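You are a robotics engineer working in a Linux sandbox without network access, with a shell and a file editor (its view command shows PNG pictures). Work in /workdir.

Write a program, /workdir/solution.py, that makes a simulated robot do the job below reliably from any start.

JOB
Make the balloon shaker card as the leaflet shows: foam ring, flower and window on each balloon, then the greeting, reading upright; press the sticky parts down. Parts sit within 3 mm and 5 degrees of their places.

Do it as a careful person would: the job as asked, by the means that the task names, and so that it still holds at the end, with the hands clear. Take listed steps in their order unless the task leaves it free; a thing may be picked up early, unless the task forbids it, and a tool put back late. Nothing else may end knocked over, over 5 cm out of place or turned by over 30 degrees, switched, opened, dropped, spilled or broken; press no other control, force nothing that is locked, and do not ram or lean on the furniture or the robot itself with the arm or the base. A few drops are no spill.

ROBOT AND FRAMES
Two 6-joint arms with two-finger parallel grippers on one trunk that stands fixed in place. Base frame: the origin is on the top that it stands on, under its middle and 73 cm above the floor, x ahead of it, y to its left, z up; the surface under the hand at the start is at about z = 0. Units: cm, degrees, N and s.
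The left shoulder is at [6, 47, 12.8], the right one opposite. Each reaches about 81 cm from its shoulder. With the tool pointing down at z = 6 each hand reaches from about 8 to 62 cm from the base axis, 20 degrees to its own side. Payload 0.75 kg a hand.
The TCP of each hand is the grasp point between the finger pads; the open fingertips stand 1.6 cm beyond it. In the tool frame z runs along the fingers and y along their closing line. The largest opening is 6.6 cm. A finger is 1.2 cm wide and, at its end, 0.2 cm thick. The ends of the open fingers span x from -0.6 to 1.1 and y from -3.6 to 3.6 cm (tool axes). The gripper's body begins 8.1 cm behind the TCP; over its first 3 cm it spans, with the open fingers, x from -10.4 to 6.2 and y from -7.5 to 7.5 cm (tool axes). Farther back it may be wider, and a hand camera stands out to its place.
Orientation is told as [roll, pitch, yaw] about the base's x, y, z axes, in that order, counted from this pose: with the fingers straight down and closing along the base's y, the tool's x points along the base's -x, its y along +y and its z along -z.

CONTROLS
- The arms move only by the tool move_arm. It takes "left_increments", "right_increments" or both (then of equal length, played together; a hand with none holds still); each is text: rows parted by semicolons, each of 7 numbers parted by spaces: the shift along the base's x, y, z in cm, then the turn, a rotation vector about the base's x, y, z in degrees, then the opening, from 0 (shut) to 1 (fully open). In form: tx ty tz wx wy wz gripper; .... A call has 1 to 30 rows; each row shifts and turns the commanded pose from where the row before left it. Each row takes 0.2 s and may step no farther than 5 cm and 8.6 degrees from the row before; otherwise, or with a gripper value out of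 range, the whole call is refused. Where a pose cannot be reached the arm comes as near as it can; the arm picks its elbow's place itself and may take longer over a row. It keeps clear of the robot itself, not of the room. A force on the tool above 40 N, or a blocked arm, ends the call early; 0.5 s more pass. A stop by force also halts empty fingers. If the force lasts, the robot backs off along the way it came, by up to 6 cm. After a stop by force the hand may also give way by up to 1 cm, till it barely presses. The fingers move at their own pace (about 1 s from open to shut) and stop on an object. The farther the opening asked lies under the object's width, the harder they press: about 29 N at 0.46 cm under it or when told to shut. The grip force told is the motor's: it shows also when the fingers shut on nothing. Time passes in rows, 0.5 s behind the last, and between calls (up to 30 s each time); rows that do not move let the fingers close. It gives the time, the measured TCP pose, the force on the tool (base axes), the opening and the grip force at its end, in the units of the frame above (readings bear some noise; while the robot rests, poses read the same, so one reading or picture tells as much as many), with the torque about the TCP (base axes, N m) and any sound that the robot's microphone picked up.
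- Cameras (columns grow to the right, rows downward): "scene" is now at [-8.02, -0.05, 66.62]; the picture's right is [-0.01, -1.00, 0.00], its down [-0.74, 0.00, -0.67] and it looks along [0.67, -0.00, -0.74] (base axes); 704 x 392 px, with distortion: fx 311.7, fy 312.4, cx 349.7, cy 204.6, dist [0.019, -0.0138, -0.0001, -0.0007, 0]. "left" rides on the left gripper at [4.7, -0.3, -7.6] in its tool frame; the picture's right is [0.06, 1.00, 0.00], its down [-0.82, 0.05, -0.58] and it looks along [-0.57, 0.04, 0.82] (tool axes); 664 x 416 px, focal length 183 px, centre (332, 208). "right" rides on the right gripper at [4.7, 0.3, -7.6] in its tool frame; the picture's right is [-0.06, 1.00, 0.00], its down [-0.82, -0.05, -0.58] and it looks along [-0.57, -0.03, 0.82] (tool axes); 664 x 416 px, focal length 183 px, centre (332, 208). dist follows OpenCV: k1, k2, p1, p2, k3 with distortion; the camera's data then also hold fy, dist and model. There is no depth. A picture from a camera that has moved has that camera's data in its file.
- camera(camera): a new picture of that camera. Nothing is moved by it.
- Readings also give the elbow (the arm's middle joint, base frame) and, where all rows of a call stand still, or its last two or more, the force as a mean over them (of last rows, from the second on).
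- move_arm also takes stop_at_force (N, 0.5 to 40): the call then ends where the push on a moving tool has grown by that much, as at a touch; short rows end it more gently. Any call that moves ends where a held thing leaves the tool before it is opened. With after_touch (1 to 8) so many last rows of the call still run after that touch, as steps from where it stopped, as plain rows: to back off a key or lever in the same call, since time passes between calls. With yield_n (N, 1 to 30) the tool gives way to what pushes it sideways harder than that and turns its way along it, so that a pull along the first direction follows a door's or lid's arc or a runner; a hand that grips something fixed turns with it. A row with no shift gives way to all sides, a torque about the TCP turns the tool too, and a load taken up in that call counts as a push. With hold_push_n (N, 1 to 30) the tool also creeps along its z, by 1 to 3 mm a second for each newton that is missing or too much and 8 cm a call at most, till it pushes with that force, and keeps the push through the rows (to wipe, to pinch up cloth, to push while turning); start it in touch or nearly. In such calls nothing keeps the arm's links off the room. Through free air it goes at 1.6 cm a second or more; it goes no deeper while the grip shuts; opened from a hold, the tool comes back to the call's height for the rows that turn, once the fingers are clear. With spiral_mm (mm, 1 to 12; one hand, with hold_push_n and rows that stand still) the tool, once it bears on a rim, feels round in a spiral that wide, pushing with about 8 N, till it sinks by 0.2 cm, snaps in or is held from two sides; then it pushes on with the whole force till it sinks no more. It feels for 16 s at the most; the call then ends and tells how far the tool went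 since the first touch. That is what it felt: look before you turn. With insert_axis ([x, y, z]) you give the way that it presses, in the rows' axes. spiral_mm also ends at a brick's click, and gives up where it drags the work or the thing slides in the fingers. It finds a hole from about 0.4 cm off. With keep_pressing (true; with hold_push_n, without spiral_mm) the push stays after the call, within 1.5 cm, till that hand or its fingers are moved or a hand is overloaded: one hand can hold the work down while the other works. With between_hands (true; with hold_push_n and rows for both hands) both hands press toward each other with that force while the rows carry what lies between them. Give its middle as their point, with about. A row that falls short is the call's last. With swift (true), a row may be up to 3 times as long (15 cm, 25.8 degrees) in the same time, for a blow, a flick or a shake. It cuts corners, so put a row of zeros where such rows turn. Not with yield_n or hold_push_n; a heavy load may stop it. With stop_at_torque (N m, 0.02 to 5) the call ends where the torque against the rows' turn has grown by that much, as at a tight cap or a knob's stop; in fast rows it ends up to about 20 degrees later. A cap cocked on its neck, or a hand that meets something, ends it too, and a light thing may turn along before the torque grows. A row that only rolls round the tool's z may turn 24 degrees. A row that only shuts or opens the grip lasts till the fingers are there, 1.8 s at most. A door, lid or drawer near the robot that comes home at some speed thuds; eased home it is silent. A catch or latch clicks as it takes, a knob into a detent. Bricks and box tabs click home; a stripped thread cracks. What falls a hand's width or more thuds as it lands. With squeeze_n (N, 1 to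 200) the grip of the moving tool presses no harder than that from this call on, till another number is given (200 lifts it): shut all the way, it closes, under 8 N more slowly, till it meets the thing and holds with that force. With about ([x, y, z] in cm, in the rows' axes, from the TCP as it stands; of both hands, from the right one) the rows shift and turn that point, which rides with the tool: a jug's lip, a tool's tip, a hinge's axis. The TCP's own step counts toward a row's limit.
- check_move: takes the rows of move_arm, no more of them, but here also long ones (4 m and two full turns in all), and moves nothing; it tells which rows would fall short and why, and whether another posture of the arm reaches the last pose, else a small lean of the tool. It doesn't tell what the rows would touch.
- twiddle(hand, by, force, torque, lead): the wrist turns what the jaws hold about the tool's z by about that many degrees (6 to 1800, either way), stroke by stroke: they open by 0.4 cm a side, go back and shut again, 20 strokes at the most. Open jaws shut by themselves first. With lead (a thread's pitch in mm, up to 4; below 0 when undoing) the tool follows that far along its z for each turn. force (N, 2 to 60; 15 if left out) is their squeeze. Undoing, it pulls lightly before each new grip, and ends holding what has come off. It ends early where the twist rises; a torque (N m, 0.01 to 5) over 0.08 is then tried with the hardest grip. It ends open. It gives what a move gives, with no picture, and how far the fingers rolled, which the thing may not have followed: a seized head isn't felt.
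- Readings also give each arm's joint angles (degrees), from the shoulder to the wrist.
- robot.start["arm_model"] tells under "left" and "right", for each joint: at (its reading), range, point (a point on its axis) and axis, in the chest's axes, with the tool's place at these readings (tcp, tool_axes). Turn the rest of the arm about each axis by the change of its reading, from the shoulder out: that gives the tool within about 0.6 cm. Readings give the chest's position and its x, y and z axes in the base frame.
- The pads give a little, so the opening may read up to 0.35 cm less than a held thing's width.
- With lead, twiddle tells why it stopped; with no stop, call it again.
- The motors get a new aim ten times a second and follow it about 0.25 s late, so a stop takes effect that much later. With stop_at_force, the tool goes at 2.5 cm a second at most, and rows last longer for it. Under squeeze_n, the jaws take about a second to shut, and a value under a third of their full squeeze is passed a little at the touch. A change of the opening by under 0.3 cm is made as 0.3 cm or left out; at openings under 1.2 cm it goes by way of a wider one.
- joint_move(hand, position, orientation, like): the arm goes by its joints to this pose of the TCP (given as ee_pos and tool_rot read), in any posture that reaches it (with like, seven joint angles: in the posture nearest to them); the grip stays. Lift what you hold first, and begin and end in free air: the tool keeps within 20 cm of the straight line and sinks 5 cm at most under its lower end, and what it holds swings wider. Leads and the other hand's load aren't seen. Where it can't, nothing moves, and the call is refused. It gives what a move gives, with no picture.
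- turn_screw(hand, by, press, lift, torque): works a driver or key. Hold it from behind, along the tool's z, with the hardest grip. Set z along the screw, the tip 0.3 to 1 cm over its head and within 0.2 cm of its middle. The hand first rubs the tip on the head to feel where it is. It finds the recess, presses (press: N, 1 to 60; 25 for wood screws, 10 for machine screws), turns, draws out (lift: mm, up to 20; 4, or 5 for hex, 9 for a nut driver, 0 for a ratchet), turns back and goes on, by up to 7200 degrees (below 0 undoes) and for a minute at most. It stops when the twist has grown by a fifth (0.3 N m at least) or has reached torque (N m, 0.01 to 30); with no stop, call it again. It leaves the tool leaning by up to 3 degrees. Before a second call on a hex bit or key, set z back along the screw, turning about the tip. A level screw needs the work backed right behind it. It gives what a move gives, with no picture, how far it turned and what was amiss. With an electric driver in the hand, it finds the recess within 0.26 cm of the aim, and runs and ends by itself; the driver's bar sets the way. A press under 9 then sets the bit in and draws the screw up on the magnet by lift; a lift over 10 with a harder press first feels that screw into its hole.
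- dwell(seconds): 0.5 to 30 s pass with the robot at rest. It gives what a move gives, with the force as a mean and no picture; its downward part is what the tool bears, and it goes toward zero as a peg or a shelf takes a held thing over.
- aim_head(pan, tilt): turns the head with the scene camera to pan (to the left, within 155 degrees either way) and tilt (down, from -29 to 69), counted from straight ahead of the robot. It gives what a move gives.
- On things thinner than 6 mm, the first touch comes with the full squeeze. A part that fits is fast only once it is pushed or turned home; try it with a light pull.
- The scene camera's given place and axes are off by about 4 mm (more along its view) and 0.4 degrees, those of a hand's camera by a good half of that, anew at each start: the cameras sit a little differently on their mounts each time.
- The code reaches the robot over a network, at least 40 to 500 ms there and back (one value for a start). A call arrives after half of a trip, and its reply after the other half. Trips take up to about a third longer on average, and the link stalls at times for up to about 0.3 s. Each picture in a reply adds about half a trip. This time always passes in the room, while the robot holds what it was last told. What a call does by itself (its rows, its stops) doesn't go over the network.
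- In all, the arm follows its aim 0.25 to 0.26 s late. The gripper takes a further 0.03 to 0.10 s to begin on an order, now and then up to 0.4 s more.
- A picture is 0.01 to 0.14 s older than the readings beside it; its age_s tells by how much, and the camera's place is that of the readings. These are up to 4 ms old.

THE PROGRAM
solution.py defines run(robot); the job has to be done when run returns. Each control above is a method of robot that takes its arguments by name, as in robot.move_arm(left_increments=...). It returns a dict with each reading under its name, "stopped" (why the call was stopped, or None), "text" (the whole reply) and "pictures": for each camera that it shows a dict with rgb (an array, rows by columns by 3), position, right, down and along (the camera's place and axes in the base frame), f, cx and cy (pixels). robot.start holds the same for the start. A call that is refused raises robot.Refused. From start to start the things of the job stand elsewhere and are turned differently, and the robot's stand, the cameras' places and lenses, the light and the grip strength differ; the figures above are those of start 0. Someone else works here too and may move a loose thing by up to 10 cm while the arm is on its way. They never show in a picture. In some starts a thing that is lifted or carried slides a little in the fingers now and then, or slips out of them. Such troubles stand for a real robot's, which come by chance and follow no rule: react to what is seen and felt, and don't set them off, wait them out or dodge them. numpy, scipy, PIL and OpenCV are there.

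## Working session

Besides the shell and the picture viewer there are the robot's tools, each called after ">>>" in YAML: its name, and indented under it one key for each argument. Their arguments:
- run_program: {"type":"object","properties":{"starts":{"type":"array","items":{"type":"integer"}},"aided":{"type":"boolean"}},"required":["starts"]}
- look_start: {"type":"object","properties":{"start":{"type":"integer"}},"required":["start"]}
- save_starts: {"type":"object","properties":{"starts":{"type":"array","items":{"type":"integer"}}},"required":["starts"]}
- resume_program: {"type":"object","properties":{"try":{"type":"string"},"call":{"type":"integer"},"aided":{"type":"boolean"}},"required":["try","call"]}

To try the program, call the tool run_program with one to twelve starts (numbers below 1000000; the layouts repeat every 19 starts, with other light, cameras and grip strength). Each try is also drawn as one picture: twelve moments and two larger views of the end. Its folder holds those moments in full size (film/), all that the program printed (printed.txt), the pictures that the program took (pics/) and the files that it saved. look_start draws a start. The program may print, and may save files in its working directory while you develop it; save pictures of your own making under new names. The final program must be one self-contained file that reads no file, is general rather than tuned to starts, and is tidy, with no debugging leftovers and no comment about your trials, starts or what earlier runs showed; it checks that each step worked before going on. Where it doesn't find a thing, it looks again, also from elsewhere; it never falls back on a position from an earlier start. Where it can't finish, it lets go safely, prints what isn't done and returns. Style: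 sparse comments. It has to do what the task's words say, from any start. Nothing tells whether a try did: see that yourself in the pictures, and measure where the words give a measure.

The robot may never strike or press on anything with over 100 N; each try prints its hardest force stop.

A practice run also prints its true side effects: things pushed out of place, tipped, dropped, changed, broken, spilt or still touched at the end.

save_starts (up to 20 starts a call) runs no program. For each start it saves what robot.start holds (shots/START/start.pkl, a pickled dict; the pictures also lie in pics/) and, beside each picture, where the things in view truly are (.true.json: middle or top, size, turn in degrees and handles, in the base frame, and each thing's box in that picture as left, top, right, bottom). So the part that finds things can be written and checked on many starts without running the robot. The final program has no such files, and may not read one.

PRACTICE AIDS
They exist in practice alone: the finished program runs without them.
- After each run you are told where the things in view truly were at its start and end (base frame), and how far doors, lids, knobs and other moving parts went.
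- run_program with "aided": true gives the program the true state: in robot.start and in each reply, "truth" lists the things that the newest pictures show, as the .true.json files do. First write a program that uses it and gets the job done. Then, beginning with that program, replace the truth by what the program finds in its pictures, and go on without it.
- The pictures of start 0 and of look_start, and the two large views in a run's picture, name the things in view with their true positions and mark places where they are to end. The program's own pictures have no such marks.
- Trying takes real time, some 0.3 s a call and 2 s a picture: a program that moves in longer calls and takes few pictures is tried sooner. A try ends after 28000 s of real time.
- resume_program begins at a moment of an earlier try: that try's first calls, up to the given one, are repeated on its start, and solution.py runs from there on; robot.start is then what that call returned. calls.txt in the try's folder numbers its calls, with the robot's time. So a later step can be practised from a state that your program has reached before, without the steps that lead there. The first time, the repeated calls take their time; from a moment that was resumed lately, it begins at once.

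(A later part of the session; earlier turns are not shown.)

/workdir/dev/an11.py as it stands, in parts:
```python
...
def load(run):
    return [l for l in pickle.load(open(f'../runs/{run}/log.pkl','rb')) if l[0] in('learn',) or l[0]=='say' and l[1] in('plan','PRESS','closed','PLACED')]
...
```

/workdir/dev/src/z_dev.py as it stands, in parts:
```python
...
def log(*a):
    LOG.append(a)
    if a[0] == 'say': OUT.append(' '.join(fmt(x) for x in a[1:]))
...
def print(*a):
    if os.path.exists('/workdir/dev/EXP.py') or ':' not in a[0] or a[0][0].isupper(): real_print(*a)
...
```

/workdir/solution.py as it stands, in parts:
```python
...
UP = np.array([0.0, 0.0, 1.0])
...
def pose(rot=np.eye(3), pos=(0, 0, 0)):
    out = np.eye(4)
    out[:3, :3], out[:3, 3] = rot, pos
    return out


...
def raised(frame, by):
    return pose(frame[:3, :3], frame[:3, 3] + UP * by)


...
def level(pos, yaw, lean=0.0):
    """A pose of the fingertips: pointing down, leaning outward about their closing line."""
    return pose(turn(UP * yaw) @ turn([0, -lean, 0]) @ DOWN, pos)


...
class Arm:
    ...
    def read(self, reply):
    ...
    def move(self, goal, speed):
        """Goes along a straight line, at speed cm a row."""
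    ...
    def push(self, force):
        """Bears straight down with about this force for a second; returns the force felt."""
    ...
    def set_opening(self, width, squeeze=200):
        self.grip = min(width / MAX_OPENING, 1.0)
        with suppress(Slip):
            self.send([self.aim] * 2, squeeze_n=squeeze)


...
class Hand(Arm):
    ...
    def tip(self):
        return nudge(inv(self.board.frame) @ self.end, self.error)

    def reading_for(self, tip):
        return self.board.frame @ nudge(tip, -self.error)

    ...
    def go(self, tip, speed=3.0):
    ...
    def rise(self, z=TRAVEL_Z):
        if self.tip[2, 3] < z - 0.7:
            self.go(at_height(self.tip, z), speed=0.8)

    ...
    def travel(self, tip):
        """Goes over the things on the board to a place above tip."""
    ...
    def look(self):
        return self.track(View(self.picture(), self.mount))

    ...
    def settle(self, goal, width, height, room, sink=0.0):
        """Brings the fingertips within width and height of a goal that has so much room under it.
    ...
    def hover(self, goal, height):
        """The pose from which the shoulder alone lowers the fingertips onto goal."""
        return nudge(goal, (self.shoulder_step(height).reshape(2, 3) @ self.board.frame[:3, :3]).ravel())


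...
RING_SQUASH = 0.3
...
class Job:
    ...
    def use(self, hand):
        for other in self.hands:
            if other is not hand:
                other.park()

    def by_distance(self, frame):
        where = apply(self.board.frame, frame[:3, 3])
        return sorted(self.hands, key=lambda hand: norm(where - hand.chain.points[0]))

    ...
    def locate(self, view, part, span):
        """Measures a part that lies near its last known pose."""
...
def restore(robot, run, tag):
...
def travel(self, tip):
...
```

```bash
cd /workdir/dev; cat src/e_arm.py src/f_hand.py; cat off.py trace.py score.py explib.py
```

```text
# ---------------------------------------------------------------- arms

DOWN = np.diag([-1.0, 1.0, -1.0])
TIP = pose(pos=(0.25, 0.0, 1.6))  # middle of the fingertips' ends in the tool frame
MAX_OPENING = 6.6
JOINTS = [0, 1, 3, 4, 5, 6]
JOINT_PLAY = np.array([0.14, 0.85, 0.33, 0.12, 0.17, 0.11])  # half the dead band that friction leaves
JOINT_SCATTER = np.array([0.06, 0.13, 0.2, 0.11, 0.2, 0.1])
JOINT_STIFFNESS = np.array([7.0, 7.0, 8.0, 3.0, 3.0, 3.0])  # N cm per square degree
SHOULDER = [1]
LEVEL_JOINTS = [0, 3, 4, 5]  # these hardly change the fingertips' height


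def level(pos, yaw, lean=0.0):
    """A pose of the fingertips: pointing down, leaning outward about their closing line."""
    return pose(turn(UP * yaw) @ turn([0, -lean, 0]) @ DOWN, pos)


def eased(count):
    return 1 - np.linspace(1, 0, count + 1)[1:] ** 1.4


class Chain:
    """Kinematics of one arm, from its joints to the fingertips."""

    def __init__(self, model, chest):
        self.at = np.array(model["at"])[JOINTS]
        self.range = np.array(model["range"])[JOINTS]
        self.points = apply(chest, np.array(model["point"])[JOINTS])
        axes = np.array(model["axis"])[JOINTS] @ chest[:3, :3].T
        self.axes = axes / norm(axes, axis=1, keepdims=True)
        tool = pose(Rotation.from_matrix(np.transpose(model["tool_axes"])).as_matrix(), model["tcp"])
        self.end = chest @ tool @ TIP

    def forward(self, q):
        frame, axes, points = np.eye(4), [], []
        for rot, axis, point in zip(turn(self.axes * (q - self.at)[:, None]), self.axes, self.points):
            axes.append(frame[:3, :3] @ axis)
            points.append(apply(frame, point))
            frame = frame @ pose(rot, point - rot @ point)
        end = frame @ self.end
        return end, np.vstack([np.radians(np.cross(axes, end[:3, 3] - points).T), np.transpose(axes)])

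    def inverse(self, goal, q):
        for _ in range(30):
            end, jacobian = self.forward(q)
            change = np.linalg.solve(jacobian.T @ jacobian + 1e-5 * np.eye(6), jacobian.T @ gap(goal, end))
            q = q + change / max(1.0, np.abs(change).max() / 15)
            if np.abs(change).max() < 1e-3:
                break
        return q

    def reaches(self, goal, q):
        """Whether a pose can be had with the elbow well bent and no joint near its stop."""
        q = self.inverse(goal, q)
        return (norm(gap(goal, self.forward(q)[0])) < 0.05 and q[2] > 44
                and (np.abs(q - self.range.mean(1)) < np.diff(self.range)[:, 0] / 2 - 5).all())


class Arm:
    """Moves the fingertips by the arm's readings, leading each joint by the play that its friction leaves."""

    def __init__(self, robot, side):
        self.robot, self.side = robot, side
        start = robot.start
        self.chain = Chain(start["arm_model"][side], pose(np.transpose(start["chest axes"]), start["chest position"]))
        self.read(start)
        self.aim = self.end
        self.grip = min(self.width / MAX_OPENING, 1.0)
        self.bands = np.column_stack([np.zeros(6), JOINT_PLAY])
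        self.doubt = np.array([np.diag([0.3 + play, 0.2 * play]) ** 2 for play in JOINT_PLAY])

    def read(self, reply):
        rot = Rotation.from_euler("xyz", reply[self.side + "_tool_rot"], degrees=True).as_matrix() @ DOWN
        self.end = pose(rot, reply[self.side + "_ee_pos"]) @ TIP
        q = np.array(reply[self.side + "_joint angles"])[JOINTS]
        end, jacobian = self.chain.forward(q)
        weight = jacobian.T / np.square([0.02, 0.02, 0.02, 0.08, 0.08, 0.08])
        self.q = q + np.linalg.solve(weight @ jacobian + np.eye(6) / 0.06 ** 2, weight @ gap(self.end, end))
        self.width = reply[self.side + "_gripper_width"]
        self.squeeze = reply[self.side + "_finger_force"]
        self.force = np.array(reply.get(self.side + "_mean force", reply[self.side + "_wrist_force"]))

    def send(self, aims, **options):
        rows, still = [], all(aim is self.aim for aim in aims)
        for aim in aims:
            step = gap(aim @ inv(TIP), self.aim @ inv(TIP))
            count = int(max(norm(step[:3]) / 4.9, norm(step[3:]) / 8.4)) + 1
            rows += [" ".join(f"{v:.4f}" for v in (*step / count, self.grip))] * count
            self.aim = aim
        for first in range(0, len(rows), 30):
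            reply = self.robot.move_arm(**{self.side + "_increments": ";".join(rows[first:first + 30])}, **options)
            self.read(reply)
            log("move", self.side, self.aim, reply)
            if reply["stopped"]:
                if not still:
                    self.resume()
                raise (Slip if "held thing" in reply["stopped"] else Trouble)(reply["stopped"])

    def swing(self, goal):
        """Moves by the joints to a pose in free air, after which the commanded pose is known exactly."""
        tool = goal @ inv(TIP)
        angles = Rotation.from_matrix(tool[:3, :3] @ DOWN).as_euler("xyz", degrees=True)
        like = np.insert(self.chain.inverse(goal, self.q), 2, 0.0)
        self.read(self.robot.joint_move(hand=self.side, position=tool[:3, 3].tolist(), orientation=angles.tolist(),
                                        like=like.tolist()))
        self.aim = goal

    def resume(self):
        """Gives the arm a known aim where it stands, after a call that ended early."""
        self.aim = self.end
        with suppress(self.robot.Refused):
            self.swing(self.chain.forward(self.q + self.band(self.q)[0])[0])

    def band(self, q):
        """Middle and half width of each joint's dead band; the shoulder's grows with its load."""
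        return self.bands[:, 0], self.bands[:, 1] + 0.6 * np.sin(np.radians(q[1])) * np.eye(6)[1]

    def follow(self, path, free=True):
        """Runs the joints through a path and leaves them free of strain; in free air it learns their play."""
        start, last = self.q, self.chain.inverse(self.aim, self.q)
        ways = np.sign(np.diff(path, axis=0, prepend=[start]))
        middle, half = self.band(start)
        aims = list(np.linspace(last, start + middle + ways[0] * half * 0.9, 4)[1:])
        for q, way in zip(path, ways):
            middle, half = self.band(q)
            aims.append(q + middle + way * half)
        aims += [aims[-1], aims[-1], q + middle]
        moving = ways.any(0)
        self.send([self.chain.forward(np.where(moving, aim, last))[0] for aim in aims])
        log("learn", self.side, start, q, self.q, way, aims[-2] - self.q, self.bands.copy(), None, free)
        self.doubt += np.diag([0.008, 0.003]) ** 2 * (np.abs(q - start).max() + 3) ** 2
        for j in np.flatnonzero(moving & free):
            row = np.array([1, way[j]])
            gain = self.doubt[j] @ row / (row @ self.doubt[j] @ row + JOINT_SCATTER[j] ** 2)
            self.bands[j] += gain * np.clip(q[j] - self.q[j], -1.5, 1.5)
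            self.doubt[j] -= np.outer(gain, row @ self.doubt[j])
        self.bands[:, 0] += 0.5 * (q - self.q) * (~moving & free)

    def move(self, goal, speed):
        """Goes along a straight line, at speed cm a row."""
        q, path = self.q, []
        origin, total = self.chain.forward(q)[0], gap(goal, self.end)
        for share in eased(int(max(norm(total[:3]) / speed, norm(total[3:]) / 7) * 1.4) + 3):
            q = self.chain.inverse(nudge(origin, total * share), q)
            path.append(q)
        if norm(gap(nudge(origin, total), self.chain.forward(q)[0])) > 0.5:
            raise Trouble(f"the {self.side} arm cannot reach that far")
        self.follow(np.array(path))

    def trim(self, step, joints, free=True):
        """Makes a short step with those of the joints whose help outweighs their scatter."""
        tolerance = np.array([0.05, 0.05, 0.1, 1.5, 1.5, 0.6])
        jacobian, step = self.chain.forward(self.q)[1] / tolerance[:, None], step / tolerance
        options = []
        for mask in list(product((False, True), repeat=len(joints)))[1:]:
            chosen, change = np.compress(mask, joints), np.zeros(6)
            change[chosen] = np.linalg.lstsq(jacobian[:, chosen], step, rcond=None)[0]
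            scatter = np.square(jacobian * JOINT_SCATTER)[:, chosen].sum()
            options.append((np.square(step - jacobian @ change).sum() + 0.5 * scatter, change))
        change = min(options, key=lambda option: option[0])[1]
        with suppress(Slip):
            self.follow(self.q + np.outer(eased(3 + int(np.abs(change).max() * 1.5)), change), free)

    def shoulder_step(self, rise):
        """How the fingertips move when the shoulder alone raises them by so much."""
        column = self.chain.forward(self.q)[1][:, SHOULDER[0]]
        return column * rise / column[2]

    def push(self, force):
        """Bears straight down with about this force for a second; returns the force felt."""
        q = self.q
        levers = -self.chain.forward(q)[1][2]
        middle, half = self.band(q)
        slack = np.sign(levers) * half * (np.abs(levers) > 0.15)

        def bear(forces):
            leads = [levers * f / JOINT_STIFFNESS + slack * min(f / 3, 1) for f in forces]
            self.send([self.chain.forward(q + middle + lead)[0] for lead in leads])

        bear([*np.linspace(0, force, 7), *[force] * 7])
        felt = self.force[2]
        bear(np.linspace(force, 0, 4))
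        return felt

    def set_opening(self, width, squeeze=200):
        self.grip = min(width / MAX_OPENING, 1.0)
        with suppress(Slip):
            self.send([self.aim] * 2, squeeze_n=squeeze)


TRAVEL_Z = 6.0
FINGER_SHADE = np.array([(0.49, 0, 0), (1.3, 1.94, -4), (1.3, 30, -4), (-9, 30, -7), (-9, 0, -7),
                         (-2.6, 0.3, -6), (-0.49, 0, 0)])


def finger_edges(width):
    edge = np.concatenate([segment((1.04, 1.36, -2.69), (0.49, 0.168, 0), 0.2, 0.3),
                           segment((0.49, 0, 0), (-0.49, 0, 0), 0.07, 0.15),
                           segment((-0.49, 0, 0), (-1.45, 0.268, -2.69), 0.2, 0.3)]) + [0, width / 2, 0]
    return np.concatenate([edge, edge[:, ::-1] * [1, -1, 1]])


class Hand(Arm):
    """An arm guided by its camera, which tells how far the fingertips truly are from their reading."""

    def __init__(self, robot, side, board):
        super().__init__(robot, side)
        self.board = board
        self.outward = 1 if side == "left" else -1
        self.rest = level((30, 40 * self.outward, 24), -45 * self.outward)
        self.rest_q = self.chain.inverse(self.rest, self.q)
        self.parked = False
        self.error = np.zeros(6)
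        self.mount = inv(self.end) @ camera_pose(robot.start["pictures"][side])
        self.calibrated = False
        self.load = None
        self.held = None  # the load's pose between the fingertips
        self.source = None  # where the fingertips took it up

    @property
    def tip(self):
        return nudge(inv(self.board.frame) @ self.end, self.error)

    def reading_for(self, tip):
        return self.board.frame @ nudge(tip, -self.error)

    def reaches(self, tip):
        return all(self.chain.reaches(self.reading_for(at_height(tip, z)), self.rest_q) for z in (tip[2, 3], TRAVEL_Z))

    def go(self, tip, speed=3.0):
        for _ in range(6):
            try:
                return self.move(self.reading_for(tip), speed)
            except Slip:
                if self.load:
                    self.inspect()
        raise Trouble("the load keeps slipping")

    def rise(self, z=TRAVEL_Z):
        if self.tip[2, 3] < z - 0.7:
            self.go(at_height(self.tip, z), speed=0.8)

    def park(self):
        if not self.parked:
            if self.end[2, 3] < 18:
                self.rise()
                self.move(nudge(at_height(self.end, 14), np.r_[-2, 6 * self.outward, 0, 0, 0, 0]), 3.0)
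            self.swing(self.rest)
            self.parked = True

    def travel(self, tip):
        """Goes over the things on the board to a place above tip."""
        if self.parked:
            self.parked = False
            self.go(nudge(at_height(tip, 12), np.r_[-1, 4 * self.outward, 0, 0, 0, 0]), speed=4.0)
            if not self.calibrated:
                self.calibrate()
        if apart(tip, self.tip) > 1.5 or self.tip[2, 3] > TRAVEL_Z:
            self.rise()
            self.go(at_height(tip, TRAVEL_Z))
        elif norm(gap(tip, self.tip)[3:]) > 10:
            self.go(at_height(tip, self.tip[2, 3]))

    def let_go(self):
        """Opens and rises; what may still be in the fingers is first brought back to where it was taken up."""
        if self.parked:
            return
        if self.load:
            self.load.pose, self.load = self.tip @ self.held, None
            if self.width > 0.5:
                with suppress(Trouble, self.robot.Refused):
                    self.rise()
                    self.travel(self.source)
                    self.go(raised(self.source, 0.9), speed=1.0)
        with suppress(Trouble, self.robot.Refused):
            self.set_opening(self.width + 0.7)
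            self.rise()

    def picture(self):
        reply = self.robot.camera(camera=self.side)
        self.truth = reply.get("truth")  # dev
        return reply["pictures"][self.side]

    def calibrate(self):
        """Finds where the camera sits on the hand, from the outline of the open fingers."""
        self.set_opening(MAX_OPENING)
        view = View(self.picture(), self.mount)
        edges = finger_edges(self.width), dark_rim, lambda points, step: view.project(points, nudge(self.mount, step))
        step, seen, found = align(view, [edges], [0.3, 0.3, 0.3, 0.25, 0.25, 0.25], [24, 16, 8, 4, 2, 2])
        log("calib", self.side, step, seen, found)
        if found[0] < 0.7 * seen[0]:
            raise Trouble(f"the {self.side} camera does not show the fingers clearly")
        self.mount, self.calibrated = nudge(self.mount, step), True
        self.track(view)

    def look(self):
        return self.track(View(self.picture(), self.mount))

    def track(self, view):
        view.camera = self.tip @ self.mount
        for side in (1, -1):
            view.hide(apply(self.tip, (FINGER_SHADE + [0, self.width / 2, 0]) * [1, side, 1]))
        free = view.free.copy()
        if self.load:
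            view.hide(apply(self.tip @ self.held, self.load.rim()), 6)
        log("pre", self.side, cv2.imencode(".jpg", view.rgb.astype(np.uint8), [1, 95])[1], view.camera, self.mount, self.width, self.truth, self.board.card, self.load and self.load.name, self.held, state(self.board))
        self.board.track(view)
        view.free = free
        self.error = gap(view.camera @ inv(self.mount), inv(self.board.frame) @ self.end)
        log("look", self.side, self.tip, self.error, self.board.card)
        return view

    def inspect(self):
        """Measures how the load sits between the fingers."""
        view, part = self.look(), self.load
        part.pose = self.tip @ self.held
        if self.width < 2 * part.half - 0.8 or self.squeeze < 0.3:
            raise Trouble("it has slipped from the fingers")
        squash = max(1 - (self.width + 0.05) / (2 * part.half), 0) * (part.kind == "ring")
        prior = [0.3, 0.1, 0.15, 1.5, 5, 5 if part.period else FIXED]
        axes = flat((0, 0, 0), yaw_of(self.tip))[:3, :3]
        found, _ = find_part(view, part, part.pose[:3, 3], (1.2, 1.2), 10.0, yaw_of(part.pose) + np.arange(-20, 21, 4))
        if part.kind != "greeting":
            found = on_petals(view, part, pose(part.pose[:3, :3], found[:3, 3]))
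        same, slid = (fit_part(view, part, guess, prior, WIDE_REACHES, squash, axes) for guess in (part.pose, found))
        fitted, share = slid if slid[1] > same[1] + 0.03 else same
        log("part", part.name, "held", fitted, slid[1] - same[1], share)
        if share > 0.35:
            self.held, part.pose = inv(self.tip) @ fitted, fitted
        elif part.kind != "ring":  # white foam hardly shows over the white card
            raise Trouble("it does not sit right in the fingers")

    def miss(self, goal):
        """The way to a pose, as a step in the base frame."""
        return (gap(goal, self.tip).reshape(2, 3) @ self.board.frame[:3, :3].T).ravel()

    def settle(self, goal, width, height, room, sink=0.0):
        """Brings the fingertips within width and height of a goal that has so much room under it.

        The shoulder sees to the height and the other joints to the rest, which is always put right first.
        They may end lower by sink.
        """
        extra = 0.0
        for attempt in range(18):
            miss, slack = self.miss(goal), 1 + attempt / 15
            above = -miss[2]
            there, touching = -sink - height * slack < above < height * slack, above + room < 0.06
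            aside = miss * [1, 1, 0, 1, 1, 1] if there else miss - self.shoulder_step(miss[2])
            slack *= 2.5 if touching else 1
            off = norm(aside[:2]) > width * slack + 0.15 * max(above - 0.3, 0) or abs(aside[5]) > slack
            log("say", "  settle", aside, above)
            if off and not touching:
                self.trim(aside, LEVEL_JOINTS)
            elif off:
                self.trim(self.shoulder_step(0.3), SHOULDER, free=False)
            elif there:
                break
            else:
                drop = above - 0.25 if above > 0.6 and room < 0.5 else above + np.sign(above) * extra
                self.trim(self.shoulder_step(-drop), SHOULDER, free=room + min(above, above - drop) > 0.1)
                stuck = abs(self.miss(goal)[2] + above) < 0.04
                if stuck and 0 < above < 0.25 - room:
                    break
                extra = min(extra + 0.1, 0.3) * stuck

    def hover(self, goal, height):
        """The pose from which the shoulder alone lowers the fingertips onto goal."""
        return nudge(goal, (self.shoulder_step(height).reshape(2, 3) @ self.board.frame[:3, :3]).ravel())
# offline helpers: rebuild views from logged 'pre' entries
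import os,pickle,sys,numpy as np,copy,glob
def log(*a):pass
for f in sorted(glob.glob('src/[a-g]_*.py')): exec(open(f).read())
from ev import tname,by_of
np.set_printoptions(precision=2,suppress=True,linewidth=200)
class Run:
    def __init__(s,run):
        s.L=pickle.load(open(f'../runs/{run}/log.pkl','rb'));s.B=np.array([32,by_of(int(run.split('start')[1])),0])
        k=f'../runs/{run}/ckpt.pkl'
        s.start=pickle.load(open(k if os.path.exists(k) else '../runs/025_start14/ckpt.pkl','rb'))['start']
        s.pre=[i for i,l in enumerate(s.L) if l[0]=='pre']
    def after(s,n):
        i=s.pre[n];j=s.pre[n+1] if n+1<len(s.pre) else len(s.L)
        return s.L[i+1:j]
    def view(s,n):
        l=s.L[s.pre[n]];side,rgb,cam,mount,width,T,card,load,held,st=l[1:11]
        pic=dict(s.start['pictures'][side]);pic['rgb']=rgb if rgb.ndim==3 else cv2.imdecode(rgb,1)
        b=Board();b.card=card.copy()
        for p,d in zip(b.parts,st): vars(p).update({k:v for k,v in d.items() if k in('pose','stand','astray')})
        v=View(pic,cam.copy());tip=cam@inv(mount)
        for sd in(1,-1): v.hide(apply(tip,(FINGER_SHADE+[0,width/2,0])*[1,sd,1]))
        free=v.free.copy();P={p.name:p for p in b.parts}
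        if load: v.hide(apply(tip@held,P[load].rim()),6)
        b.track(v);v.free=free
        s.T,s.P,s.load,s.held,s.width,s.tip,s.side=T,P,load,held,width,v.camera@inv(mount),side
        return v,b
    def true(s,name):
        t=tname(s.T,name)
        return t and (np.array(t['centre'])-s.B,t['yaw']+90,t['tilt'])
def save(v,name,overlay=(),box=None,k=2):
    im=np.clip(v.rgb,0,255).astype(np.uint8);im=cv2.resize(im,None,fx=k,fy=k,interpolation=cv2.INTER_CUBIC)
    for pts,c in overlay:
        for u in v.project(pts): cv2.circle(im,tuple(int(x) for x in (u+.5)*k),1,c,-1)
    if box: im=im[box[1]*k:box[3]*k,box[0]*k:box[2]*k]
    if name: cv2.imwrite(name,im[...,::-1])
    return im
import pickle,sys,numpy as np
from ev import tname,by_of
np.set_printoptions(precision=2,suppress=True,linewidth=200)
def fmt(x): return f'{x:.2f}' if isinstance(x,float) else str(x)
run=sys.argv[1];L=pickle.load(open(f'../runs/{run}/log.pkl','rb'));B=np.array([32,by_of(int(run.split('start')[1])),0]);n=-1;on=False
lim=int(sys.argv[3]) if len(sys.argv)>3 else 999
for l in L:
    if l[0]=='pre': T=l[6];n+=1
    if l[0]=='say' and l[1].startswith('=='): on=sys.argv[2] in l[1] and 'press' not in l[1]
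    if not on or lim<=0: continue
    if l[0]=='say' and 'settle' not in l[1]: print('   ',*map(fmt,l[1:]));lim-=1
    if l[0]=='move' and l[3]['stopped']: print('    stop',l[3]['stopped'][:60])
    if l[0]=='part':
        t=tname(T,l[1]);P=l[3];s='';lim-=1
        c=[c for c in T or [] if 'printed' in c['name']]
        if t: s=f"err {P[:3,3]+P[:3,2]*t['size'][2]/2-(np.array(t['centre'])-B)} tilt {t['tilt']}/{np.degrees(np.arccos(min(1,P[2,2]))):.0f} yaw {t['yaw']+90}/{np.degrees(np.arctan2(-P[0,1],P[1,1])):.0f}"
        print(n,l[2],P[:3,3],s,f'sh {l[5]:.2f}','CARD %s'%c[0]['centre'] if c and c[0]['centre'][2]>1.85 else '')
import pickle,sys,numpy as np,glob
def log(*a):pass
for f in('a_geom','b_kit'): exec(open(f'src/{f}.py').read())
from ev import tname,by_of
K={p.name:p for p in kit()}
np.set_printoptions(precision=2,suppress=True,linewidth=200)
for run in sys.argv[1:]:
    L=pickle.load(open(f'{run}/log.pkl','rb'));res={};npl={};tr=[];done=[];card=None
    for l in L:
        if l[0]=='pre':
            T=l[6] or [];c=[t for t in T if 'printed' in t['name']];card=c[0] if c else card
            for n,p in K.items():
                t=tname(T,n)
                if t and card: res[n]=(norm((np.array(t['centre'])-apply(flat(card['centre'],card['yaw']+90),p.place))[:2]),wrap(t['yaw']-card['yaw'],p.period or 360),t['tilt'])
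        if l[0]=='say' and l[1]=='PLACED': npl[l[2]]=npl.get(l[2],0)+1
        if l[0]=='say' and l[1]=='TROUBLE': tr.append(l[2]+': '+str(l[3])[:22])
        if l[0]=='say' and l[1]=='DONE': done.append(l[3]*0.3)
    print(run[-12:],'est',np.array(done),'\n      true',np.array([res.get(n,[np.nan])[0] for n in K]),'turn',[int(res[n][1]) for n in K if n in res],'tilt',max([r[2] for r in res.values()],default=0),{k:v for k,v in npl.items() if v>1},tr if '-t' not in run else '')
def T(hand, tag, *words):
    hand.robot.camera(camera=hand.side)
    print(tag, 'tip', hand.tip[:3,3], 'w %.2f'%hand.width, 'sq', hand.squeeze, 'F', hand.force, truth(hand, *words))
def drop(job, hand, part, offset, yaw, z=None):
    home = job.board.home(part)
    goal = level(home[:3,3] + offset, yaw_of(job.board.card) + yaw)
    hand.travel(goal); hand.go(goal)
    hand.set_opening(6.6); hand.load = None
    hand.rise()
    part.pose = flat(goal[:3,3]*[1,1,0] + UP*(home[2,3] if z is None else z), yaw_of(job.board.card))
    job.locate(hand.look(), part, 2.0)
def grab(job, hand, part, yaw, height=None, width=None, squeeze=SQUEEZE):
    def goal(): return grasp(part.pose, yaw_of(part.pose if part.kind=='greeting' else job.board.card) + yaw, 0, GRIP_HEIGHT[part.kind] if height is None else height)
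    hand.set_opening(2*part.half+1.0)
    hand.go(hand.hover(goal(), 1.0), speed=1.0)
    job.locate(hand.look(), part, 0.5)
    hand.settle(goal(), 0.1, 0.09)
    hand.set_opening((2*part.half - RING_SQUASH if part.kind=='ring' else 0) if width is None else width, squeeze)
def tr(f, *a, **k):
    try: f(*a, **k)
    except Trouble as e: print('  trouble', str(e)[:80])
```

```bash
cd /workdir; ls; ls start0/pics runs runs/031_start212; cat $(ls shots/*/*.true.json shots/*/pics/*.true.json 2>/dev/null | head -1) | python3 -c "
import json,sys
d=json.load(sys.stdin)
for t in (d if isinstance(d,list) else d.get('things',d)): print({k:v for k,v in t.items() if k!='box'})
" | cut -c1-260; cat runs/031_start212/printed.txt | head -40
```

```text
__pycache__
dev
pics
runs
shots
solution.py
start0
runs:
025_start14
027_start101
027_start102
027_start103
027_start104
031_start212
031_start213
031_start214
031_start215
031_start216
031_start217
031_start218
031_start219
031_start220
031_start221
031_start222
031_start223
033_start301
033_start302
033_start303
033_start304
033_start305
033_start306
033_start307
033_start308
033_start309
033_start310

runs/031_start212:
calls.txt
ckpt.pkl
film
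film.png
log.pkl
pics
printed.txt
say.txt
solution.py

start0/pics:
000_left.json
000_left.png
000_right.json
000_right.png
000_scene.json
000_scene.png
{'name': 'large sticky foam ring', 'centre': [33.5, 15.5, 2.9], 'size': [5.6, 5.6, 0.5], 'yaw': -90.0, 'tilt': 0, 'foot_top_z': [2.6, 3.1]}
{'name': 'gold flower charm', 'centre': [25.5, 31.0, 2.8], 'size': [3.2, 3.2, 0.3], 'yaw': -90.0, 'tilt': 0, 'foot_top_z': [2.6, 2.9]}
{'name': 'pink balloon window', 'centre': [33.5, -23.0, 2.7], 'size': [5.8, 5.8, 0.1], 'yaw': -90.0, 'tilt': 0, 'foot_top_z': [2.6, 2.7]}
{'name': 'medium sticky foam ring', 'centre': [25.5, -14.5, 2.9], 'size': [4.8, 4.8, 0.5], 'yaw': -90.0, 'tilt': 0, 'foot_top_z': [2.6, 3.1]}
{'name': 'purple flower charm', 'centre': [33.5, -30.0, 2.8], 'size': [2.5, 2.5, 0.3], 'yaw': -90.0, 'tilt': 0, 'foot_top_z': [2.6, 2.9]}
{'name': 'teal balloon window', 'centre': [33.5, 24.0, 2.7], 'size': [5.0, 5.0, 0.1], 'yaw': -90.0, 'tilt': 0, 'foot_top_z': [2.6, 2.7]}
{'name': 'small sticky foam ring', 'centre': [25.5, 23.0, 2.9], 'size': [4.0, 4.0, 0.5], 'yaw': -90.0, 'tilt': 0, 'foot_top_z': [2.6, 3.1]}
{'name': 'red flower charm', 'centre': [33.5, 31.0, 2.8], 'size': [1.8, 1.8, 0.3], 'yaw': -90.0, 'tilt': 0, 'foot_top_z': [2.6, 2.9]}
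{'name': 'orange balloon window', 'centre': [33.5, -14.5, 2.7], 'size': [4.2, 4.2, 0.1], 'yaw': -90.0, 'tilt': 0, 'foot_top_z': [2.6, 2.7]}
{'name': 'blue greeting strip', 'centre': [25.5, -25.7, 2.8], 'size': [8.4, 1.8, 0.3], 'yaw': -90.0, 'tilt': 0, 'foot_top_z': [2.6, 2.9]}
{'name': 'printed balloon card', 'centre': [29.2, 0.5, 1.8], 'size': [17.8, 12.7, 0.1], 'yaw': -90.0, 'tilt': 0, 'foot_top_z': [1.7, 1.8]}
{'name': 'shaker card board', 'centre': [32.0, 0.5, 1.4], 'size': [74.0, 24.0, 2.8], 'yaw': -90.0, 'tilt': 0, 'foot_top_z': [0.0, 2.8]}
{'name': 'shaker card leaflet', 'centre': [59.2, -0.8, 13.3], 'size': [42.0, 19.3, 26.5], 'yaw': -82.0, 'tilt': 0, 'foot_top_z': [0.0, 26.5]}
The card is finished.
```

View /workdir/start0/pics/000_scene.png

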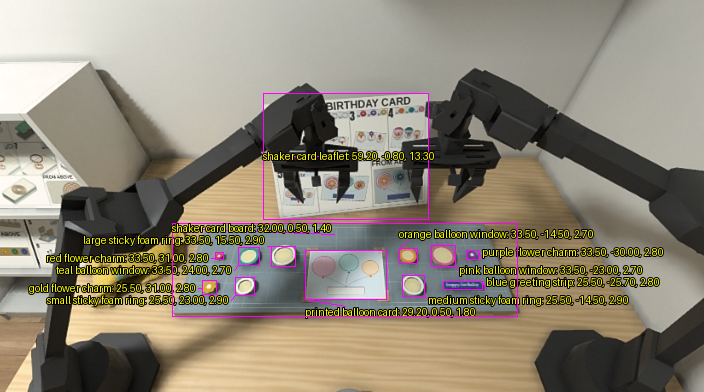

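```bash
cd /workdir; ls runs/031_start212/pics | head -20; ls runs/031_start212/film; ls /workdir/pics | head -30; ls /workdir/dev/*.png 2>/dev/null; head -30 runs/031_start212/calls.txt | cut -c1-200
```

```text
000_left.json
000_left.png
000_right.json
000_right.png
000_scene.json
000_scene.png
004_scene.json
004_scene.png
008_left.json
008_left.png
012_left.json
012_left.png
014_left.json
014_left.png
024_left.json
024_left.png
026_left.json
026_left.png
030_left.json
030_left.png
00_0s.png
01_34s.png
02_62s.png
03_104s.png
04_154s.png
05_199s.png
06_279s.png
07_355s.png
08_491s.png
09_681s.png
10_760s.png
11_880s.png
1 1.2 s joint_move
2 2.8 s joint_move
3 4.1 s aim_head
4 4.3 s camera
5 10.0 s move_arm
6 11.1 s move_arm
7 11.2 s camera
8 14.5 s move_arm
9 15.6 s move_arm
10 15.7 s camera
11 18.8 s move_arm
12 18.9 s camera
13 21.8 s move_arm
14 24.2 s move_arm
15 26.7 s move_arm
16 29.2 s move_arm
17 30.8 s move_arm
18 34.4 s move_arm
19 34.6 s camera
20 38.0 s move_arm
21 38.1 s camera
22 41.2 s move_arm
23 43.7 s move_arm
24 43.8 s camera
25 46.5 s move_arm
26 48.9 s move_arm
27 51.4 s move_arm
28 53.9 s move_arm
29 54.0 s camera
30 55.4 s move_arm
```

```bash
cd /workdir; python3 -c "
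import cv2
im=cv2.imread('runs/031_start212/pics/004_scene.png');print(im.shape)
c=im[20:200,240:460]
cv2.imwrite('/tmp/leaf.png',cv2.resize(c,None,fx=5,fy=5,interpolation=cv2.INTER_CUBIC))
"; ls -la pics; ls /tmp/*.png | head -80
```

```text
(392, 704, 3)
total 8
drwxr-xr-x 2 agent agent 4096 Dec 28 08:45 .
drwxr-xr-x 8 agent agent 4096 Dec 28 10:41 ..
/tmp/a.png
/tmp/b.png
/tmp/c.png
/tmp/f17.png
/tmp/f5.png
/tmp/leaf.png
/tmp/m.png
/tmp/m0.png
/tmp/m1.png
/tmp/m2.png
/tmp/m3.png
```

View /tmp/leaf.png

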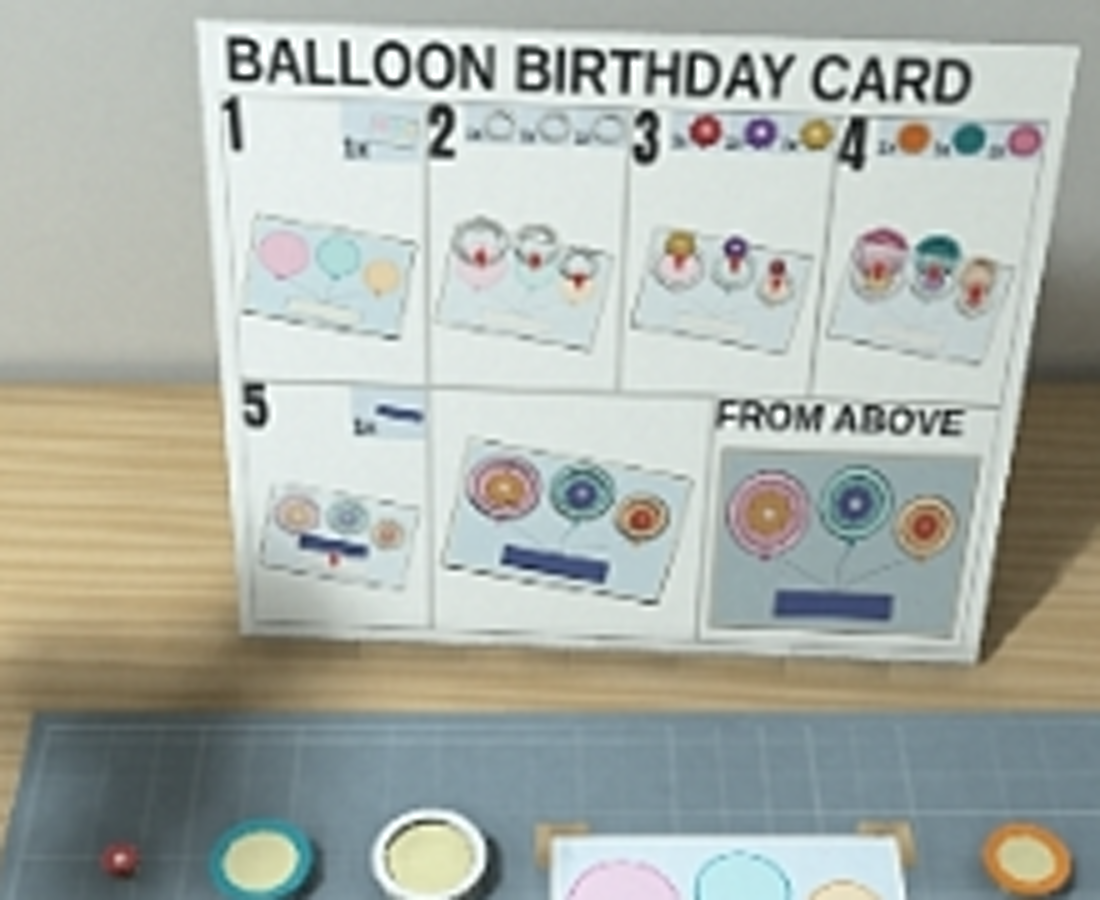

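```bash
cd /workdir/dev; grep -E "==|PRESS|PLACED" ../runs/031_start212/say.txt; cat ev.py; cat > t12.py <<'E'
import pickle,sys,numpy as np
from ev import tname,by_of
run=sys.argv[1];names=sys.argv[2].split(',');L=pickle.load(open(f'../runs/{run}/log.pkl','rb'));n=-1;last=None
for l in L:
    if l[0]=='say' and (l[1].startswith('==') or l[1] in('PRESS','PLACED','TROUBLE','DROPPED')): print('     ',*[f'{x:.2f}' if isinstance(x,float) else x for x in l[1:]])
    if l[0]=='pre':
        n+=1;T=l[6] or []
        s=[(t['name'][:6],t['centre'],t['yaw'],t['tilt']) for t in T if any(w in t['name'] for w in names)]
        if s!=last and len(s)==len(names): print(n,s);last=s
E
python3 t12.py 033_start308 "pink,large,printed" | awk '/mount pink/{f=1} f' | head -70
```

```text
== mount large ring 4
PLACED large ring 0.02 0.00
== press large ring 32
PRESS large ring 19.01
PRESS large ring 18.07
== mount medium ring 57
PLACED medium ring 0.05 0.00
== press medium ring 82
PRESS medium ring 19.03
PRESS medium ring 17.90
== mount small ring 103
PLACED small ring 0.10 0.00
== press small ring 128
PRESS small ring 21.30
PRESS small ring 21.94
== mount gold flower 149
PLACED gold flower 0.07 -0.13
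== mount purple flower 174
PLACED purple flower 0.05 -0.03
== mount red flower 198
PLACED red flower 0.14 2.39
== mount pink window 224
PLACED pink window 0.06 0.00
== press pink window 250
PRESS pink window 19.34
PRESS pink window 19.18
== mount teal window 271
PLACED teal window 0.06 0.00
== press teal window 293
PRESS teal window 23.10
PRESS teal window 19.28
== mount orange window 317
PLACED orange window 0.04 0.00
== press orange window 340
PRESS orange window 20.84
PRESS orange window 24.96
== mount greeting 359
PLACED greeting 0.04 0.12
== press greeting 381
PRESS greeting 19.26
PRESS greeting 23.67
import pickle,sys,numpy as np
np.set_printoptions(precision=2,suppress=True,linewidth=200)
def tname(T,name):
    w=name.split();key={'ring':'ring','flower':'flower','window':'window','greeting':'greeting'}[w[-1]]
    t=[t for t in T or [] if key in t['name'] and (len(w)==1 or w[0] in t['name'])];return t[0] if t else None
def by_of(s): return -9.5 if s%19 in(3,17,18) else -4.5 if s%19 in(4,5,8,10,15) else .5
if __name__=='__main__':
  run=sys.argv[1];L=pickle.load(open(f'../runs/{run}/log.pkl','rb'));B=np.array([32,by_of(int(run.split('start')[1])),0]);n=-1
  for l in L:
    if l[0]=='pre': T=l[6];n+=1
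    if l[0]=='track': tr=l
    if l[0]=='look': lk=l
    if l[0]=='part':
        t=tname(T,l[1]);P=l[3];s=''
        if t:
            c=np.array(t['centre'])-B;th=t['size'][2]
            s=f"err {P[:3,3]+P[:3,2]*th/2-c} tilt {t['tilt']}/{np.degrees(np.arccos(min(1,P[2,2]))):.0f} yaw {t['yaw']+90}/{np.degrees(np.arctan2(-P[0,1],P[1,1])):.0f}"
        print(n,l[1],l[2],P[:3,3],s,f'sc {l[4]:.2f} sh {l[5]:.2f}',tr[2],'card',lk[4][:2,3])
      == mount pink window 394
97 [('large ', [31.2, 0.7, 2.1], -90.0, 0), ('pink b', [33.6, -28.2, 6.2], -90.0, 0), ('printe', [29.2, -4.5, 1.8], -90.0, 0)]
      DROPPED pink window 0.44
98 [('large ', [31.2, 0.7, 2.1], -90.0, 0), ('pink b', [32.3, -14.8, 2.6], -89.0, 4), ('printe', [29.2, -4.5, 1.8], -90.0, 0)]
      TROUBLE pink window it has slipped from the fingers
      == search pink window 408
      == mount pink window 426
105 [('large ', [31.2, 0.7, 2.1], -90.0, 0), ('pink b', [32.3, -14.7, 3.8], -89.0, 4), ('printe', [29.2, -4.5, 1.8], -90.0, 0)]
106 [('large ', [31.2, 0.7, 2.1], -90.0, 0), ('pink b', [31.1, 0.5, 5.5], -90.0, 0), ('printe', [29.2, -4.5, 1.8], -90.0, 0)]
107 [('large ', [31.2, 0.7, 2.1], -90.0, 0), ('pink b', [31.1, 0.8, 3.1], -89.0, 1), ('printe', [29.2, -4.5, 1.8], -90.0, 0)]
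108 [('large ', [31.2, 0.7, 2.1], -90.0, 0), ('pink b', [31.1, 0.8, 2.8], -89.0, 1), ('printe', [29.2, -4.5, 1.8], -90.0, 0)]
109 [('large ', [31.2, 0.7, 2.1], -90.0, 0), ('pink b', [31.2, 0.8, 2.4], -89.0, 0), ('printe', [29.2, -4.5, 1.8], -90.0, 0)]
      PLACED pink window 0.05 0.00
      == press pink window 453
      PRESS pink window 23.22
111 [('large ', [31.3, 0.8, 2.1], -90.0, 0), ('pink b', [31.2, 0.9, 2.4], -89.0, 0), ('printe', [29.2, -4.5, 1.8], -90.0, 0)]
      PRESS pink window 19.88
112 [('large ', [31.2, 0.8, 2.1], -90.0, 0), ('pink b', [31.1, 0.9, 2.4], -89.0, 0), ('printe', [29.2, -4.5, 1.8], -90.0, 0)]
      == mount teal window 476
      DROPPED teal window 0.68
      TROUBLE teal window it has slipped from the fingers
      == search teal window 494
      == mount teal window 503
121 [('large ', [31.2, 0.8, 2.1], -90.0, 0), ('pink b', [31.0, 0.7, 3.3], -89.0, 0), ('printe', [29.2, -4.5, 1.8], -90.0, 0)]
122 [('large ', [31.2, 0.8, 2.1], -90.0, 0), ('pink b', [30.7, -6.6, 6.0], 1.0, 1), ('printe', [29.2, -4.5, 1.8], -90.0, 0)]
123 [('large ', [31.2, 0.8, 2.1], -90.0, 0), ('pink b', [30.9, -6.4, 3.1], 1.0, 0), ('printe', [29.2, -4.5, 1.8], -90.0, 0)]
124 [('large ', [31.2, 0.8, 2.1], -90.0, 0), ('pink b', [30.8, -6.5, 2.7], 1.0, 0), ('printe', [29.2, -4.5, 1.8], -90.0, 0)]
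125 [('large ', [31.2, 0.8, 2.1], -90.0, 0), ('pink b', [30.8, -6.4, 2.4], 1.0, 0), ('printe', [29.2, -4.5, 1.8], -90.0, 0)]
      PLACED teal window 0.09 0.00
      == press teal window 530
      PRESS teal window 21.71
127 [('large ', [31.2, 0.8, 2.1], -90.0, 0), ('pink b', [30.8, -6.5, 2.4], 1.0, 0), ('printe', [29.2, -4.5, 1.8], -90.0, 0)]
      PRESS teal window 23.07
128 [('large ', [31.2, 0.8, 2.1], -90.0, 0), ('pink b', [30.7, -6.6, 2.4], 1.0, 0), ('printe', [29.2, -4.5, 1.8], -90.0, 0)]
      == mount orange window 550
      DROPPED orange window 0.46
      TROUBLE orange window it has slipped from the fingers
      == search orange window 564
      == mount orange window 570
      TROUBLE orange window it has slipped from the fingers
      == search orange window 589
      == mount orange window 595
      TROUBLE orange window the fingers have missed it
      == search orange window 607
144 [('large ', [31.2, 0.8, 2.1], -89.0, 0), ('pink b', [32.4, -5.7, 2.4], -37.0, 0), ('printe', [29.2, -4.5, 1.8], -90.0, 0)]
      == mount orange window 613
      PLACED orange window 0.06 0.00
      == press orange window 640
      PRESS orange window 20.94
154 [('large ', [31.2, 0.8, 2.1], -89.0, 0), ('pink b', [32.4, -5.7, 2.6], -36.0, 7), ('printe', [29.2, -4.5, 1.8], -90.0, 0)]
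      PRESS orange window 26.20
      == mount greeting 661
158 [('large ', [31.2, 0.8, 2.1], -89.0, 0), ('pink b', [32.4, -5.7, 2.6], -37.0, 7), ('printe', [29.2, -4.5, 1.8], -90.0, 0)]
      DROPPED greeting 0.63
      TROUBLE greeting it has slipped from the fingers
      == search greeting 675
      == mount greeting 681
      PLACED greeting 0.03 -0.04
      == press greeting 705
      PRESS greeting 19.35
      PRESS greeting 20.20
```

```bash
cd /workdir/dev; mv DROP.txt DROP.off; cat > explib.py <<'E'
def T(hand, tag, *words):
    hand.look()
    print(tag, 'tip', hand.tip[:3,3], 'w %.2f'%hand.width, 'F', hand.force, [(t['name'][:6], t['centre'], t['yaw'], t['tilt']) for t in hand.truth or [] if any(w in t['name'] for w in words)])
def lift_test(job, part, words, height, squeeze=4.0, up=0.9, yaw=-67.5, hand=None):
    hand = hand or job.by_distance(part.pose)[0]
    job.use(hand)
    def goal(): return level(part.pose[:3,3] + UP*height, yaw*hand.outward)
    hand.travel(goal()); hand.set_opening(min(2*part.half+0.8, 6.6))
    hand.go(hand.hover(goal(), 1.0), speed=1.0)
    job.locate(hand.look(), part, 0.5)
    hand.settle(goal(), 0.08, 0.07, 0.3 if part.kind == 'window' else 0.1)
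    hand.set_opening(2*part.half - RING_SQUASH if part.kind=='ring' else 0, squeeze)
    T(hand, 'gripped ' + part.name, *words)
    src = hand.tip
    with suppress(Trouble): hand.move(hand.reading_for(raised(hand.tip, up)), 0.5)
    with suppress(Trouble): T(hand, '   lifted', *words)
    with suppress(Trouble): hand.move(hand.reading_for(raised(src, 0.1)), 0.5)
    hand.set_opening(min(2*part.half+0.8, 6.6)); hand.rise(4.5)
    T(hand, '   let go', *words)
    job.locate(hand.look(), part, 0.8)
    return hand
def press_at(job, part, opening, yaw, force, hold=1, offset=(0,0,0), hand=None):
    hand = hand or job.by_distance(part.pose)[0]
    job.use(hand)
    def goal(): return level(part.pose[:3, 3] + offset + UP * (part.thick + 0.1), yaw)
    hand.travel(goal()); hand.go(hand.hover(goal(), 1.4), speed=1.5)
    hand.set_opening(max(opening, 3)); job.locate(hand.look(), part, 0.5); hand.set_opening(opening)
    hand.settle(goal(), 0.1, 0.1, 0.1)
    print('  pressed', part.name, opening, yaw, [round(hand.push(force), 1) for _ in range(hold)])
    hand.rise(4.2)
E
cat > EXP.py <<'E'
exec(open('/workdir/dev/explib.py').read())
job = restore(robot, '031_start212', 'mount teal window 271')
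P = {p.name: p for p in job.board.parts}
w = P['pink window']; W = ('pink', 'large', 'printed')
lift_test(job, w, W, -0.08)
lift_test(job, P['medium ring'], ('medium', 'printed'), 0.2)
lift_test(job, w, W, -0.08)
press_at(job, w, 0.0, -90, 8, 3)
lift_test(job, w, W, -0.08)
E
cat src/[a-z]_*.py > ../solution.py
```

```text
(no output)
```

>>> resume_program:
  try: "031_start212"
  call: 271
  aided: true

```text
start 212: the program ran to its end; ended at 767 s after 91 calls; force stops 0; side effects: none; picture: runs/034_start212/film.png
truly, at the start (base frame, cm): large sticky foam ring middle [33.5, 5.5, 2.9], turned -90.0 degrees; gold flower charm middle [25.5, 21.0, 2.8], turned -90.0 degrees; pink balloon window middle [33.5, -33.0, 2.7], turned -90.0 degrees; medium sticky foam ring middle [25.5, -24.5, 2.9], turned -90.0 degrees; purple flower charm middle [33.5, -40.0, 2.8], turned -90.0 degrees; teal balloon window middle [33.5, 14.0, 2.7], turned -90.0 degrees; small sticky foam ring middle [25.5, 13.0, 2.9], turned -90.0 degrees; red flower charm middle [33.5, 21.0, 2.8], turned -90.0 degrees; orange balloon window middle [33.5, -24.5, 2.7], turned -90.0 degrees; blue greeting strip middle [25.5, -35.7, 2.8], turned -90.0 degrees; yellow t-shirt middle [33.5, 41.6, 2.8], its own corners (two of the hem, then the upper outer ends) [[39.8, 39.8, 0.2], [36.9, 48.5, 0.2], [33.9, 51.2, 0.1], [37.9, 33.4, 0.1]], the middle of its top edge [23.5, 43.7, 0.2], 21% lying open; printed balloon card middle [29.2, -9.5, 1.8], turned -90.0 degrees; shaker card board middle [32.0, -9.5, 1.4], turned -90.0 degrees; die sandwich leaflet middle [60.8, 78.6, 13.3], turned -90.0 degrees
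truly, at the end (base frame, cm): large sticky foam ring middle [31.3, -4.1, 2.3], turned -93.0 degrees; gold flower charm middle [31.2, -4.0, 2.2], turned -90.0 degrees; pink balloon window middle [31.4, -4.1, 2.6], turned -86.0 degrees; medium sticky foam ring middle [32.2, -10.2, 2.2], turned -90.0 degrees; purple flower charm middle [32.1, -10.1, 2.1], turned -90.0 degrees; teal balloon window middle [33.5, 14.0, 2.7], turned -90.0 degrees; small sticky foam ring middle [30.7, -15.1, 2.1], turned -90.0 degrees; red flower charm middle [30.8, -15.2, 2.0], turned -93.0 degrees; orange balloon window middle [33.5, -24.5, 2.7], turned -90.0 degrees; blue greeting strip middle [25.5, -35.7, 2.8], turned -90.0 degrees; printed balloon card middle [29.3, -9.4, 1.9], turned -90.0 degrees; shaker card board middle [32.0, -9.5, 1.4], turned -90.0 degrees; yellow t-shirt middle [33.5, 41.6, 2.8], its own corners (two of the hem, then the upper outer ends) [[39.8, 39.8, 0.2], [36.9, 48.5, 0.2], [33.9, 51.2, 0.1], [37.9, 33.4, 0.1]], the middle of its top edge [23.5, 43.7, 0.2], 21% lying open; shaker card leaflet middle [59.2, -4.3, 13.3], turned -93.0 degrees
gripped pink window tip [-0.76  5.33  2.31] w 5.70 F [-0.16 -0.27 -0.43] [('large ', [31.2, -4.2, 2.1], -93.0, 0), ('pink b', [31.3, -4.1, 2.4], -86.0, 0), ('printe', [29.2, -9.5, 1.8], -90.0, 0)]
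   lifted tip [-0.77  5.44  2.67] w 2.77 F [-1.9 -3.8 -2.2] [('large ', [31.2, -4.2, 2.1], -92.0, 0), ('pink b', [31.3, -4.1, 2.4], -86.0, 0), ('printe', [29.2, -9.5, 1.8], -90.0, 0)]
   let go tip [-1.12  5.69  4.23] w 6.59 F [ 3.1  5.1 -0.3] [('large ', [31.3, -4.2, 2.1], -92.0, 0), ('pink b', [31.3, -4.2, 2.4], -86.0, 0), ('printe', [29.2, -9.5, 1.8], -90.0, 0)]
gripped medium ring tip [ 0.17 -0.7   2.03] w 4.55 F [0.93 1.28 0.27] [('medium', [32.2, -10.2, 2.1], -90.0, 0), ('printe', [29.2, -9.5, 1.8], -90.0, 0)]
   lifted tip [ 0.09 -0.75  2.62] w 4.55 F [ 2.1  3.5 -1.1] [('medium', [32.1, -10.3, 2.6], -90.0, 2), ('printe', [29.2, -9.5, 2.3], -90.0, 2)]
   let go tip [-0.04 -0.8   4.45] w 5.62 F [-3.1 -4.4 -3.7] [('medium', [32.2, -10.2, 2.1], -90.0, 0), ('printe', [29.2, -9.5, 1.8], -90.0, 0)]
gripped pink window tip [-0.76  5.39  2.25] w 5.70 F [-1.21 -2.   -0.07] [('large ', [31.2, -4.2, 2.1], -92.0, 0), ('pink b', [31.3, -4.1, 2.4], -86.0, 0), ('printe', [29.2, -9.5, 1.8], -90.0, 0)]
   lifted tip [-0.77  5.39  3.05] w 5.70 F [ 5.  7. -2.] [('large ', [31.2, -4.2, 2.9], -92.0, 0), ('pink b', [31.2, -4.1, 3.2], -86.0, 0), ('printe', [29.2, -9.5, 2.6], -90.0, 0)]
   let go tip [-0.77  5.52  4.55] w 6.59 F [ 1.2  0.8 -2.2] [('large ', [31.2, -4.1, 2.3], -92.0, 1), ('pink b', [31.3, -4.1, 2.6], -86.0, 1), ('printe', [29.2, -9.4, 1.9], -90.0, 1)]
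  pressed pink window 0.0 -90 [np.float64(12.3), np.float64(15.4), np.float64(15.5)]
gripped pink window tip [-0.79  5.37  2.24] w 5.70 F [ 1.23  2.15 -0.06] [('large ', [31.2, -4.2, 2.1], -92.0, 0), ('pink b', [31.2, -4.2, 2.4], -86.0, 0), ('printe', [29.2, -9.5, 1.8], -90.0, 0)]
   lifted tip [-0.78  5.43  3.15] w 5.70 F [ 5.9 11.4  0.3] [('large ', [31.2, -4.1, 3.0], -92.0, 2), ('pink b', [31.2, -4.1, 3.3], -86.0, 2), ('printe', [29.2, -9.4, 2.5], -90.0, 2)]
   let go tip [-0.78  5.32  4.26] w 6.59 F [ 3.3  6.9 -1. ] [('large ', [31.3, -4.1, 2.3], -93.0, 1), ('pink b', [31.4, -4.1, 2.6], -86.0, 1), ('printe', [29.3, -9.4, 1.9], -90.0, 1)]
```

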